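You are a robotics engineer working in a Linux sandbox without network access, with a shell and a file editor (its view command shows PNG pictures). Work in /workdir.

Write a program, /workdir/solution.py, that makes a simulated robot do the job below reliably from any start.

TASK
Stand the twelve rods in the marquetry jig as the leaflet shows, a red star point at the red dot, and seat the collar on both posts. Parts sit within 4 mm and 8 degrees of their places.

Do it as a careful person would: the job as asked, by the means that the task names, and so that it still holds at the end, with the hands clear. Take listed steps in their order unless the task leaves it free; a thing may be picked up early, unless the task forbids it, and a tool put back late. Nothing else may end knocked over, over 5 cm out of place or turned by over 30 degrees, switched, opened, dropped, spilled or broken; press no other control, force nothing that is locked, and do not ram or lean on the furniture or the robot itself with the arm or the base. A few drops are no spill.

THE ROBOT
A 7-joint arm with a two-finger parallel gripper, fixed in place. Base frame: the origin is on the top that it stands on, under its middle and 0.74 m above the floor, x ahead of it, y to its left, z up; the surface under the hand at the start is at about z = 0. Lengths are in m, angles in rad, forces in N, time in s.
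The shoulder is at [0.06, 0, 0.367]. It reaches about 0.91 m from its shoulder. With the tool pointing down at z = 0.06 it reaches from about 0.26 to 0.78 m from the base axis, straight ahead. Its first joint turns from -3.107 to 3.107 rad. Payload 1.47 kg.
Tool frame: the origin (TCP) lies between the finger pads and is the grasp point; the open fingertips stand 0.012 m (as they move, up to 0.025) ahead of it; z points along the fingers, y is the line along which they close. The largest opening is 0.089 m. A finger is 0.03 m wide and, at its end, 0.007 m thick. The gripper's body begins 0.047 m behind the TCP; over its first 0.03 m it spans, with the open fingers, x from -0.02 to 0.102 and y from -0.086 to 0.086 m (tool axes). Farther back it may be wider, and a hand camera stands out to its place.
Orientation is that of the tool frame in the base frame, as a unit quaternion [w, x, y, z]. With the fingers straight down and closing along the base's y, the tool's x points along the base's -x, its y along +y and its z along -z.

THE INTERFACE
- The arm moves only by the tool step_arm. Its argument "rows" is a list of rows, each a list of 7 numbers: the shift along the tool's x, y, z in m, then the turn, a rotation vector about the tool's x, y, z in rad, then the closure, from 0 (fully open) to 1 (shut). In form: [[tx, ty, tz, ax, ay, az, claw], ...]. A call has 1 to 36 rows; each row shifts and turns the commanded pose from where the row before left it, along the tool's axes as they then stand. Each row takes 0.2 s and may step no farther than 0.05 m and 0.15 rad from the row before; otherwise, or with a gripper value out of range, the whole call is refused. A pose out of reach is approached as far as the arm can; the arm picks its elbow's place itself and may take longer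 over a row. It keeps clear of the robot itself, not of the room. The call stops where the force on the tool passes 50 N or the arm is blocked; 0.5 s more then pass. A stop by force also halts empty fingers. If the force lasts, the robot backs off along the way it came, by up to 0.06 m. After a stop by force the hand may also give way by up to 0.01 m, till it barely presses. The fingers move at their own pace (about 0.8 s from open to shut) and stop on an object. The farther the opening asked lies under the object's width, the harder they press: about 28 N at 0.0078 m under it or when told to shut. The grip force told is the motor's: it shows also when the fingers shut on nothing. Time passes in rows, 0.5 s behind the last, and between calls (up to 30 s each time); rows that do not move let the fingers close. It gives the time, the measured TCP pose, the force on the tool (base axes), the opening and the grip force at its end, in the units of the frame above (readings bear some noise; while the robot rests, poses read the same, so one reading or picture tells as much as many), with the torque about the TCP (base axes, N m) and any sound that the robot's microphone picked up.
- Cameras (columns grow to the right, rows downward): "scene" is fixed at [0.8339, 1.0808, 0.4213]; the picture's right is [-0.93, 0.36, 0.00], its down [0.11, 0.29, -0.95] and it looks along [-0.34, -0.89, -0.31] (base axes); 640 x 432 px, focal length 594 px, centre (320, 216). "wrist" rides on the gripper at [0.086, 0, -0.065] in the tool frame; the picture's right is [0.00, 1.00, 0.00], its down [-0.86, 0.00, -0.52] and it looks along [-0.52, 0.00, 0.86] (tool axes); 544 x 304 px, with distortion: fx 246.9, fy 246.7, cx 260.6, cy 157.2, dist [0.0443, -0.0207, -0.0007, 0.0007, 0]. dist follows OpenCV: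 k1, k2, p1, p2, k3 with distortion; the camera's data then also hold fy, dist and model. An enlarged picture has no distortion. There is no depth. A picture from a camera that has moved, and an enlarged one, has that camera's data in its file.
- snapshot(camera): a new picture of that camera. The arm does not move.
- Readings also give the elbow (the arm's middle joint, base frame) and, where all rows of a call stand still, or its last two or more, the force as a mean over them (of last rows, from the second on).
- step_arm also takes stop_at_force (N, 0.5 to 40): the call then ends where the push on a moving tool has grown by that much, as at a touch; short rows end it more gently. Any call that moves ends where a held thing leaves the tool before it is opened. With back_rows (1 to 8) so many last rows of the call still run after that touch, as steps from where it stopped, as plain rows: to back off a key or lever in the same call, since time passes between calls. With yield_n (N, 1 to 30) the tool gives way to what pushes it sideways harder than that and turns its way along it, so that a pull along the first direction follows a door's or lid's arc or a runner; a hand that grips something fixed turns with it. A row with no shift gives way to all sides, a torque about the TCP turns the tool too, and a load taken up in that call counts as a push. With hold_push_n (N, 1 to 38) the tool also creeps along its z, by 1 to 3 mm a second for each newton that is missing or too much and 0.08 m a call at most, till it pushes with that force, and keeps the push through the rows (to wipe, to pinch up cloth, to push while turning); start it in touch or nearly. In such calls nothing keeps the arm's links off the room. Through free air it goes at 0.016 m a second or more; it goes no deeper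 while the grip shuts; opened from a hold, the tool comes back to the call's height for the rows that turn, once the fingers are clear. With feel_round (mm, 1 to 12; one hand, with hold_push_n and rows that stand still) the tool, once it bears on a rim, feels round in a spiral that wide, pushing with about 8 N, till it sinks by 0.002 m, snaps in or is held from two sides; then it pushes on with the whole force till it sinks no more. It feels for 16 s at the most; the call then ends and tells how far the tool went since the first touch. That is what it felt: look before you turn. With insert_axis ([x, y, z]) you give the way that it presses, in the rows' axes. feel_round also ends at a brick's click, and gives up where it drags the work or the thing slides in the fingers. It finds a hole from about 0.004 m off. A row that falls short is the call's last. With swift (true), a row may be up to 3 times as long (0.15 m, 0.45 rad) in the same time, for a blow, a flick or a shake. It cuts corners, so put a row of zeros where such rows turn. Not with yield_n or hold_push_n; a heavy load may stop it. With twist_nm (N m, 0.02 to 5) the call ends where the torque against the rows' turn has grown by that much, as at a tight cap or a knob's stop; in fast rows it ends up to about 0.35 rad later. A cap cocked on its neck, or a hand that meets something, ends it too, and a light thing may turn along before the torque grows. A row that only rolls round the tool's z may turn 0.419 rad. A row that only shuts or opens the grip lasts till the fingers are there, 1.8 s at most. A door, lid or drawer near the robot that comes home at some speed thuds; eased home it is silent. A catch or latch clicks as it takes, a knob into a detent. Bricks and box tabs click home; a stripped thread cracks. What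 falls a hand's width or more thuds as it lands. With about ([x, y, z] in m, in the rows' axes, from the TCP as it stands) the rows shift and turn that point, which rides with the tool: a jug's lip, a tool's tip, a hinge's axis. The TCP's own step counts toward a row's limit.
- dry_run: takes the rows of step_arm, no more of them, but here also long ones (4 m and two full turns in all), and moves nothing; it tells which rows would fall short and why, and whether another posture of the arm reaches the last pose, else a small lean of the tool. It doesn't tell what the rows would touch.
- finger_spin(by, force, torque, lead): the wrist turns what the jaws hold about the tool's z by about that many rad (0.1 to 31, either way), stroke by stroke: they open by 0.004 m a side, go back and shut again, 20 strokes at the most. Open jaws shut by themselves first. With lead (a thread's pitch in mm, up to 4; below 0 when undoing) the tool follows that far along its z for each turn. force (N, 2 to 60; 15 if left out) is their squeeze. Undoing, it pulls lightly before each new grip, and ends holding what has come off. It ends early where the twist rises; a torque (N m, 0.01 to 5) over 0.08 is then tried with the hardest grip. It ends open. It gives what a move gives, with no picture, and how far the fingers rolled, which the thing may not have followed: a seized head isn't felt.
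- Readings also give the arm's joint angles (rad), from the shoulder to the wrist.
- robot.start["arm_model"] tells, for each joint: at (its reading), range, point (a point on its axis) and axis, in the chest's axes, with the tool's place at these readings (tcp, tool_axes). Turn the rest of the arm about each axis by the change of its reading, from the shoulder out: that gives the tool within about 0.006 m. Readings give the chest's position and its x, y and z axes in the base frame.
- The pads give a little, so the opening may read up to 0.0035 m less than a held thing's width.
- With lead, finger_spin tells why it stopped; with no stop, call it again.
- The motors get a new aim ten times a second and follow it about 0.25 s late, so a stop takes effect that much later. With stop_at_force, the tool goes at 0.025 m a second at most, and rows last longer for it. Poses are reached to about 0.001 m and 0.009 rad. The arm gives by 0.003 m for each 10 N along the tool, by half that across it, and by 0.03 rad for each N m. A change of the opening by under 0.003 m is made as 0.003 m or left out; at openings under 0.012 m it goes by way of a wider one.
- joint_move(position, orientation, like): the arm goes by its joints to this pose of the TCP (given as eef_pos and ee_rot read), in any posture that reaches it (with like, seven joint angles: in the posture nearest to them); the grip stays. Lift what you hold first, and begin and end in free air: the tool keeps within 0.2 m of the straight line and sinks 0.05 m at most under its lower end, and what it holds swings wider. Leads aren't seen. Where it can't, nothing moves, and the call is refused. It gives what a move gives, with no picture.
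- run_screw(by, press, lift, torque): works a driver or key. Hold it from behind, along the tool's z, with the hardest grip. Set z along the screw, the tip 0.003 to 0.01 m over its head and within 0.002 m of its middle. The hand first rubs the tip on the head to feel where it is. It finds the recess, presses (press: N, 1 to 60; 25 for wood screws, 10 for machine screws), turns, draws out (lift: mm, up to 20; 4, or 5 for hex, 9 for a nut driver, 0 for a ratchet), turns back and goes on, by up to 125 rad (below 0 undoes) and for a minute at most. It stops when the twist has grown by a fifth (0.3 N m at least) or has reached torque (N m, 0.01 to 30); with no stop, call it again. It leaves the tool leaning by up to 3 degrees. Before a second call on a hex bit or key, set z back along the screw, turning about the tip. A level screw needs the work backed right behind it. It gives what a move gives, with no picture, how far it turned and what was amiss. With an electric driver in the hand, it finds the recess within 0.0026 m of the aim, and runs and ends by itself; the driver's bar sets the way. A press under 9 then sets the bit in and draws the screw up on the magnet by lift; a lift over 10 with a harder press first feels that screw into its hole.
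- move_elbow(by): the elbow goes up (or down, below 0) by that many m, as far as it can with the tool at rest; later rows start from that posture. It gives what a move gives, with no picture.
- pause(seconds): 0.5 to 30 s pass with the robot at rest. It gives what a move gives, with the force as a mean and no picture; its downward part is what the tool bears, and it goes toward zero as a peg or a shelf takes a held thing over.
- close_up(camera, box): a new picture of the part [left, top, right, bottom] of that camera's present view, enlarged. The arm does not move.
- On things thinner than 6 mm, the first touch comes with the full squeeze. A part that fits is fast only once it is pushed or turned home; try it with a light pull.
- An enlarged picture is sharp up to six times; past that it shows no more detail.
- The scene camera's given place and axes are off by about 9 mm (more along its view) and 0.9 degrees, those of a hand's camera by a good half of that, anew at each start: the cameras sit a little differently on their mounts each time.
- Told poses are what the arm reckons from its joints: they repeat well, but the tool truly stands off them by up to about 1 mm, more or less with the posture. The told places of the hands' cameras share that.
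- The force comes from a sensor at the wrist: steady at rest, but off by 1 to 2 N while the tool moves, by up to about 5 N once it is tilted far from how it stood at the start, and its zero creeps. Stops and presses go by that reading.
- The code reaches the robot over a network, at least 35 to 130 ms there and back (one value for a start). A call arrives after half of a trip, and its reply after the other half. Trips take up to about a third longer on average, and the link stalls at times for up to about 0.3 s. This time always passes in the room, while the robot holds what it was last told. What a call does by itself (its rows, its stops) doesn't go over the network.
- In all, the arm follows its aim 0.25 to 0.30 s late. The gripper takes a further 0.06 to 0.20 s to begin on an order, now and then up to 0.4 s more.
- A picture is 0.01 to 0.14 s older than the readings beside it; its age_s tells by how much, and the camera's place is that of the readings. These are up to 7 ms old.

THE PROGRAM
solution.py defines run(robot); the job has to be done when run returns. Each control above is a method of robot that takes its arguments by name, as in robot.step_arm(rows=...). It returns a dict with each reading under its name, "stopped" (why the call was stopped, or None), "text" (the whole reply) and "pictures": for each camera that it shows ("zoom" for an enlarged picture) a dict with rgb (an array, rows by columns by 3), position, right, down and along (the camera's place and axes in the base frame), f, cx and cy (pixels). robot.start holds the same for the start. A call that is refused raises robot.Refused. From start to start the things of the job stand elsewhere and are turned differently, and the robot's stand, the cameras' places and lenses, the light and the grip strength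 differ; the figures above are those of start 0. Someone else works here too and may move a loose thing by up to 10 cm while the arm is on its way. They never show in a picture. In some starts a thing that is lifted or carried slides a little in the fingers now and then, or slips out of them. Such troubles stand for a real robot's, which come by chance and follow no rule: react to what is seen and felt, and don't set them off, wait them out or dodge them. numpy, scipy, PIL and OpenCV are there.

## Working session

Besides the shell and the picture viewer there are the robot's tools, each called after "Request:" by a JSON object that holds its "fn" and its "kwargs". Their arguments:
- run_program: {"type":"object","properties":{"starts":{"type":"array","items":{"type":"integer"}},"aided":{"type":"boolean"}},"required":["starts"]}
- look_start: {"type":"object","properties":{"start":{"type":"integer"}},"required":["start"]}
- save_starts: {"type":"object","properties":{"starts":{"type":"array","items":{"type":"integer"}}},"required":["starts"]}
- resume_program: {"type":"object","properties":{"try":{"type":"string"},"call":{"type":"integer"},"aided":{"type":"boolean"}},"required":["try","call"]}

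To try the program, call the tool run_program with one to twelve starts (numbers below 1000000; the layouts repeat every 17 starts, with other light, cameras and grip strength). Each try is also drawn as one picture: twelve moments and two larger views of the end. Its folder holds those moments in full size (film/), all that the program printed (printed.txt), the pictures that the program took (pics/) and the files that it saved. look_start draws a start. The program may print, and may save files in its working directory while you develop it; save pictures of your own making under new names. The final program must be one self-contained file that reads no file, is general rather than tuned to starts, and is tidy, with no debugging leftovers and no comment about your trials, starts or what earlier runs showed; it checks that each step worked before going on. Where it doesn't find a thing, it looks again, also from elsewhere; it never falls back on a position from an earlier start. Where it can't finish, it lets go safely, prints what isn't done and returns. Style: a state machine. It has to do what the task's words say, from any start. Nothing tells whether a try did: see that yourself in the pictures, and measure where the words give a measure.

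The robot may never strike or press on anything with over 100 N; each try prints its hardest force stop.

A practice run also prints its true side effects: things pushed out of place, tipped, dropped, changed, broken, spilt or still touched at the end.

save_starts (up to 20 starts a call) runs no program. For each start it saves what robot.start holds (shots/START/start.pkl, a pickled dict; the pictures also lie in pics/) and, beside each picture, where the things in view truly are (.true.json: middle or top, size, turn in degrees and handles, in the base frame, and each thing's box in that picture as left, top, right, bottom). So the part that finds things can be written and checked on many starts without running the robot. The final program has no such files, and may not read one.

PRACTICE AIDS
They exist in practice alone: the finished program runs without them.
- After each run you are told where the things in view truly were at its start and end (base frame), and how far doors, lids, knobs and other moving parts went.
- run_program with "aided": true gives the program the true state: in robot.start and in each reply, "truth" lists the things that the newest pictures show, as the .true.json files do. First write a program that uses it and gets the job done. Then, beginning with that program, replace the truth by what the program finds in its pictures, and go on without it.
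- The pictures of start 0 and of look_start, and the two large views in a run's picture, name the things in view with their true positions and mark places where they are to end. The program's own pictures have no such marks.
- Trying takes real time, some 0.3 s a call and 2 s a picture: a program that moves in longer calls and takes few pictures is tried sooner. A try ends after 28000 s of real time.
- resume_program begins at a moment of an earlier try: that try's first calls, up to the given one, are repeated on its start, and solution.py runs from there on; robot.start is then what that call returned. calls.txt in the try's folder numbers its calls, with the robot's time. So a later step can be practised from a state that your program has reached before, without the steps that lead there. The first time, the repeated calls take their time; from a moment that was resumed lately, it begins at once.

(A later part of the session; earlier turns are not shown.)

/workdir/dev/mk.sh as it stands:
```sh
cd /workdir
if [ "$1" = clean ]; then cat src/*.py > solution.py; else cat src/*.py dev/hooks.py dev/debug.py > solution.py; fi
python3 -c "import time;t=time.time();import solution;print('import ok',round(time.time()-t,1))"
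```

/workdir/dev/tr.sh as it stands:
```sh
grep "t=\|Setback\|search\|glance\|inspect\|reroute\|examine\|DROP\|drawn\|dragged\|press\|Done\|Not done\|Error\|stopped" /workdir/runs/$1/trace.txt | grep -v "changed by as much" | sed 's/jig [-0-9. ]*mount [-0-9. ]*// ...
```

Request:
{"fn": "run_program", "kwargs": {"starts": [1010,2001,2002,2003,2004,2005], "aided": true}}

```text
start 1010: the program ran to its end; ended at 812 s after 584 calls; force stops 0; side effects: none; picture: runs/047_start1010/film.png
truly, at the start (base frame, m): red marquetry rod middle [0.656, 0.218, 0.025], turned -40.0 degrees; yellow marquetry rod middle [0.267, 0.019, 0.025], turned 42.0 degrees; red marquetry rod middle [0.734, 0.312, 0.025], turned -163.0 degrees; yellow marquetry rod middle [0.609, 0.477, 0.025], turned 143.0 degrees; red marquetry rod middle [0.397, -0.004, 0.025], turned 17.0 degrees; yellow marquetry rod middle [0.238, -0.094, 0.025], turned -163.0 degrees; brown marquetry rod middle [0.62, 0.385, 0.025], turned 116.0 degrees; brown marquetry rod middle [0.625, 0.052, 0.025], turned -66.0 degrees; brown marquetry rod middle [0.787, 0.204, 0.025], turned -56.0 degrees; brown marquetry rod middle [0.365, 0.075, 0.025], turned 84.0 degrees; brown marquetry rod middle [0.309, -0.015, 0.025], turned -127.0 degrees; brown marquetry rod middle [0.48, -0.073, 0.025], turned -33.0 degrees; clamping collar middle [0.418, -0.214, 0.007], turned -128.0 degrees; leaflet middle [0.779, -0.046, 0.133], turned -137.0 degrees
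truly, at the end (base frame, m): red marquetry rod middle [0.499, 0.107, 0.037], turned -105.0 degrees; yellow marquetry rod middle [0.512, 0.154, 0.037], turned 75.0 degrees; red marquetry rod middle [0.528, 0.136, 0.037], turned -166.0 degrees; yellow marquetry rod middle [0.522, 0.113, 0.037], turned -45.0 degrees; red marquetry rod middle [0.489, 0.149, 0.037], turned 135.0 degrees; yellow marquetry rod middle [0.483, 0.125, 0.037], turned 15.0 degrees; brown marquetry rod middle [0.465, 0.142, 0.037], turned 75.0 degrees; brown marquetry rod middle [0.495, 0.172, 0.037], turned 14.0 degrees; brown marquetry rod middle [0.535, 0.161, 0.037], turned -45.0 degrees; brown marquetry rod middle [0.546, 0.12, 0.037], turned 75.0 degrees; brown marquetry rod middle [0.475, 0.101, 0.037], turned -45.0 degrees; brown marquetry rod middle [0.516, 0.09, 0.037], turned 15.0 degrees; clamping collar middle [0.505, 0.131, 0.045], turned 45.0 degrees; leaflet middle [0.779, -0.046, 0.133], turned -137.0 degrees
Setback: no brown rod is in sight and within reach.
Done: twelve rods stand in the jig and the collar is seated.
{'] t=': 19, 'caught': 0, 'search:': 0, 'inspect:': 0, 'examine:': 3, 'press:': 0, 'reroute:': 0, 'drawn': 0} real 619 s, cpu 70 s

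start 2001: the program ran to its end; ended at 784 s after 580 calls; force stops 0; side effects: none; picture: runs/047_start2001/film.png
truly, at the start (base frame, m): red marquetry rod middle [0.07, 0.442, 0.025], turned -128.0 degrees; yellow marquetry rod middle [0.171, 0.101, 0.025], turned 61.0 degrees; red marquetry rod middle [0.513, 0.602, 0.025], turned -76.0 degrees; yellow marquetry rod middle [0.2, 0.773, 0.025], turned 25.0 degrees; red marquetry rod middle [0.423, 0.273, 0.025], turned -63.0 degrees; yellow marquetry rod middle [0.246, -0.037, 0.025], turned -122.0 degrees; brown marquetry rod middle [0.282, 0.586, 0.025], turned -123.0 degrees; brown marquetry rod middle [0.249, 0.504, 0.025], turned -6.0 degrees; brown marquetry rod middle [0.335, 0.686, 0.025], turned 113.0 degrees; brown marquetry rod middle [0.254, 0.212, 0.025], turned 101.0 degrees; brown marquetry rod middle [0.173, 0.033, 0.025], turned -55.0 degrees; brown marquetry rod middle [0.305, 0.107, 0.025], turned 54.0 degrees; clamping collar middle [0.413, 0.031, 0.007], turned -90.0 degrees; leaflet middle [0.597, 0.305, 0.133], turned -90.0 degrees
truly, at the end (base frame, m): red marquetry rod middle [0.276, 0.328, 0.037], turned 120.0 degrees; yellow marquetry rod middle [0.253, 0.37, 0.037], turned 120.0 degrees; red marquetry rod middle [0.277, 0.37, 0.037], turned -118.0 degrees; yellow marquetry rod middle [0.289, 0.349, 0.037], turned 2.0 degrees; red marquetry rod middle [0.241, 0.349, 0.037], turned 0.0 degrees; yellow marquetry rod middle [0.252, 0.328, 0.037], turned 60.0 degrees; brown marquetry rod middle [0.265, 0.307, 0.037], turned 0.0 degrees; brown marquetry rod middle [0.301, 0.328, 0.037], turned 60.0 degrees; brown marquetry rod middle [0.228, 0.329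, 0.037], turned 120.0 degrees; brown marquetry rod middle [0.301, 0.371, 0.037], turned 121.0 degrees; brown marquetry rod middle [0.229, 0.371, 0.037], turned 60.0 degrees; brown marquetry rod middle [0.265, 0.392, 0.037], turned 180.0 degrees; clamping collar middle [0.265, 0.35, 0.045], turned -90.0 degrees; leaflet middle [0.597, 0.305, 0.133], turned -90.0 degrees
Done: twelve rods stand in the jig and the collar is seated.
{'] t=': 20, 'caught': 0, 'search:': 0, 'inspect:': 0, 'examine:': 2, 'press:': 0, 'reroute:': 0, 'drawn': 0} real 601 s, cpu 61 s

start 2002: the program ran to its end; ended at 619 s after 504 calls; force stops 0; side effects: none; picture: runs/047_start2002/film.png
truly, at the start (base frame, m): red marquetry rod middle [0.354, -0.11, 0.025], turned -117.0 degrees; yellow marquetry rod middle [0.201, -0.116, 0.025], turned 108.0 degrees; red marquetry rod middle [0.572, -0.398, 0.025], turned -168.0 degrees; yellow marquetry rod middle [0.707, -0.235, 0.025], turned 76.0 degrees; red marquetry rod middle [0.298, -0.364, 0.025], turned -110.0 degrees; yellow marquetry rod middle [0.111, -0.266, 0.025], turned 131.0 degrees; brown marquetry rod middle [0.524, -0.194, 0.025], turned 130.0 degrees; brown marquetry rod middle [0.45, -0.36, 0.025], turned 156.0 degrees; brown marquetry rod middle [0.672, -0.381, 0.025], turned 85.0 degrees; brown marquetry rod middle [0.204, -0.244, 0.025], turned 141.0 degrees; brown marquetry rod middle [0.003, -0.212, 0.025], turned -151.0 degrees; brown marquetry rod middle [0.194, -0.395, 0.025], turned 141.0 degrees; clamping collar middle [0.029, -0.421, 0.007], turned -173.0 degrees; leaflet middle [0.409, -0.555, 0.133], turned 178.0 degrees
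truly, at the end (base frame, m): red marquetry rod middle [0.328, -0.277, 0.037], turned 30.0 degrees; yellow marquetry rod middle [0.35, -0.289, 0.037], turned -90.0 degrees; red marquetry rod middle [0.372, -0.278, 0.037], turned 150.0 degrees; yellow marquetry rod middle [0.328, -0.253, 0.037], turned 150.0 degrees; red marquetry rod middle [0.35, -0.24, 0.037], turned -91.0 degrees; yellow marquetry rod middle [0.37, -0.254, 0.037], turned 29.0 degrees; brown marquetry rod middle [0.308, -0.265, 0.037], turned 90.0 degrees; brown marquetry rod middle [0.371, -0.302, 0.037], turned 29.0 degrees; brown marquetry rod middle [0.371, -0.229, 0.037], turned 150.0 degrees; brown marquetry rod middle [0.329, -0.302, 0.037], turned -30.0 degrees; brown marquetry rod middle [0.329, -0.229, 0.037], turned -150.0 degrees; brown marquetry rod middle [0.392, -0.265, 0.037], turned 90.0 degrees; clamping collar middle [0.351, -0.265, 0.045], turned -180.0 degrees; leaflet middle [0.409, -0.555, 0.133], turned 178.0 degrees
Done: twelve rods stand in the jig and the collar is seated.
{'] t=': 15, 'caught': 0, 'search:': 0, 'inspect:': 0, 'examine:': 2, 'press:': 0, 'reroute:': 0, 'drawn': 0} real 487 s, cpu 39 s

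start 2003: the program ran to its end; ended at 755 s after 562 calls; force stops 0; side effects: none; picture: runs/047_start2003/film.png
truly, at the start (base frame, m): red marquetry rod middle [0.455, 0.331, 0.025], turned 104.0 degrees; yellow marquetry rod middle [0.293, -0.037, 0.025], turned -153.0 degrees; red marquetry rod middle [0.697, 0.057, 0.025], turned -50.0 degrees; yellow marquetry rod middle [0.641, 0.272, 0.025], turned 115.0 degrees; red marquetry rod middle [0.537, -0.027, 0.025], turned 37.0 degrees; yellow marquetry rod middle [0.374, -0.072, 0.025], turned -145.0 degrees; brown marquetry rod middle [0.551, 0.383, 0.025], turned -139.0 degrees; brown marquetry rod middle [0.639, 0.103, 0.025], turned -88.0 degrees; brown marquetry rod middle [0.777, 0.274, 0.025], turned 46.0 degrees; brown marquetry rod middle [0.304, 0.158, 0.025], turned -167.0 degrees; brown marquetry rod middle [0.216, -0.073, 0.025], turned -135.0 degrees; brown marquetry rod middle [0.492, -0.072, 0.025], turned -137.0 degrees; clamping collar middle [0.398, -0.193, 0.007], turned -138.0 degrees; leaflet middle [0.703, -0.144, 0.133], turned -137.0 degrees
truly, at the end (base frame, m): red marquetry rod middle [0.53, 0.138, 0.037], turned 14.0 degrees; yellow marquetry rod middle [0.523, 0.115, 0.037], turned 134.0 degrees; red marquetry rod middle [0.498, 0.107, 0.037], turned 76.0 degrees; yellow marquetry rod middle [0.512, 0.156, 0.037], turned 75.0 degrees; red marquetry rod middle [0.488, 0.149, 0.037], turned 136.0 degrees; yellow marquetry rod middle [0.483, 0.126, 0.037], turned 16.0 degrees; brown marquetry rod middle [0.535, 0.161, 0.037], turned -45.0 degrees; brown marquetry rod middle [0.546, 0.12, 0.037], turned -105.0 degrees; brown marquetry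 rod middle [0.495, 0.172, 0.037], turned -165.0 degrees; brown marquetry rod middle [0.517, 0.09, 0.037], turned 15.0 degrees; brown marquetry rod middle [0.464, 0.142, 0.037], turned -105.0 degrees; brown marquetry rod middle [0.475, 0.101, 0.037], turned -45.0 degrees; clamping collar middle [0.505, 0.131, 0.045], turned -135.0 degrees; leaflet middle [0.703, -0.144, 0.133], turned -137.0 degrees
Done: twelve rods stand in the jig and the collar is seated.
{'] t=': 17, 'caught': 0, 'search:': 0, 'inspect:': 0, 'examine:': 2, 'press:': 0, 'reroute:': 1, 'drawn': 0} real 563 s, cpu 42 s

start 2004: the program ran to its end; ended at 706 s after 555 calls; force stops 0; side effects: none; picture: runs/047_start2004/film.png
truly, at the start (base frame, m): red marquetry rod middle [0.265, -0.352, 0.025], turned 34.0 degrees; yellow marquetry rod middle [0.596, -0.407, 0.025], turned 157.0 degrees; red marquetry rod middle [0.159, -0.153, 0.025], turned -123.0 degrees; yellow marquetry rod middle [0.141, -0.349, 0.025], turned 151.0 degrees; red marquetry rod middle [0.547, -0.046, 0.025], turned -3.0 degrees; yellow marquetry rod middle [0.84, -0.236, 0.025], turned -6.0 degrees; brown marquetry rod middle [0.301, -0.41, 0.025], turned 4.0 degrees; brown marquetry rod middle [0.345, -0.221, 0.025], turned -155.0 degrees; brown marquetry rod middle [0.201, 0.001, 0.025], turned -113.0 degrees; brown marquetry rod middle [0.611, -0.333, 0.025], turned -113.0 degrees; brown marquetry rod middle [0.765, -0.221, 0.025], turned 16.0 degrees; brown marquetry rod middle [0.653, -0.177, 0.025], turned -14.0 degrees; clamping collar middle [0.779, -0.012, 0.007], turned 19.0 degrees; leaflet middle [0.415, 0.156, 0.133], turned 1.0 degrees
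truly, at the end (base frame, m): 
Setback: the held thing left the tool; the commanded pose is now the measured one.
Done: twelve rods stand in the jig and the collar is seated.
{'] t=': 18, 'caught': 0, 'search:': 0, 'inspect:': 0, 'examine:': 2, 'press:': 0, 'reroute:': 0, 'drawn': 0} real 541 s, cpu 47 s

start 2005: the program ran to its end; ended at 1040 s after 755 calls; force stops 0; side effects: none; picture: runs/047_start2005/film.png
truly, at the start (base frame, m): red marquetry rod middle [0.484, -0.247, 0.025], turned -115.0 degrees; yellow marquetry rod middle [0.243, -0.019, 0.025], turned -125.0 degrees; red marquetry rod middle [0.407, -0.354, 0.025], turned -34.0 degrees; yellow marquetry rod middle [0.775, -0.27, 0.025], turned 140.0 degrees; red marquetry rod middle [0.226, -0.368, 0.025], turned 151.0 degrees; yellow marquetry rod middle [0.015, -0.22, 0.025], turned 146.0 degrees; brown marquetry rod middle [0.627, -0.139, 0.025], turned -57.0 degrees; brown marquetry rod middle [0.392, -0.442, 0.025], turned 4.0 degrees; brown marquetry rod middle [0.601, -0.443, 0.025], turned 117.0 degrees; brown marquetry rod middle [0.216, -0.113, 0.025], turned 145.0 degrees; brown marquetry rod middle [0.138, -0.23, 0.025], turned -176.0 degrees; brown marquetry rod middle [0.086, -0.283, 0.025], turned 166.0 degrees; clamping collar middle [0.051, -0.42, 0.007], turned 177.0 degrees; leaflet middle [0.3, -0.6, 0.133], turned 179.0 degrees
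truly, at the end (base frame, m): red marquetry rod middle [0.35, -0.24, 0.037], turned -90.0 degrees; yellow marquetry rod middle [0.371, -0.253, 0.037], turned -152.0 degrees; red marquetry rod middle [0.328, -0.278, 0.037], turned 28.0 degrees; yellow marquetry rod middle [0.35, -0.29, 0.037], turned -90.0 degrees; red marquetry rod middle [0.371, -0.277, 0.037], turned -31.0 degrees; yellow marquetry rod middle [0.328, -0.252, 0.037], turned 150.0 degrees; brown marquetry rod middle [0.308, -0.265, 0.037], turned -91.0 degrees; brown marquetry rod middle [0.371, -0.302, 0.037], turned 31.0 degrees; brown marquetry rod middle [0.393, -0.265, 0.037], turned 90.0 degrees; brown marquetry rod middle [0.37, -0.228, 0.037], turned -30.0 degrees; brown marquetry rod middle [0.329, -0.228, 0.037], turned 30.0 degrees; brown marquetry rod middle [0.329, -0.302, 0.037], turned -30.0 degrees; clamping collar middle [0.35, -0.266, 0.045], turned 0.0 degrees; leaflet middle [0.3, -0.6, 0.133], turned 179.0 degrees
Setback: the held thing left the tool; the commanded pose is now the measured one.
Setback: the held thing left the tool; the commanded pose is now the measured one.
Done: twelve rods stand in the jig and the collar is seated.
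{'] t=': 27, 'caught': 0, 'search:': 0, 'inspect:': 0, 'examine:': 3, 'press:': 0, 'reroute:': 5, 'drawn': 0} real 730 s, cpu 69 s
```

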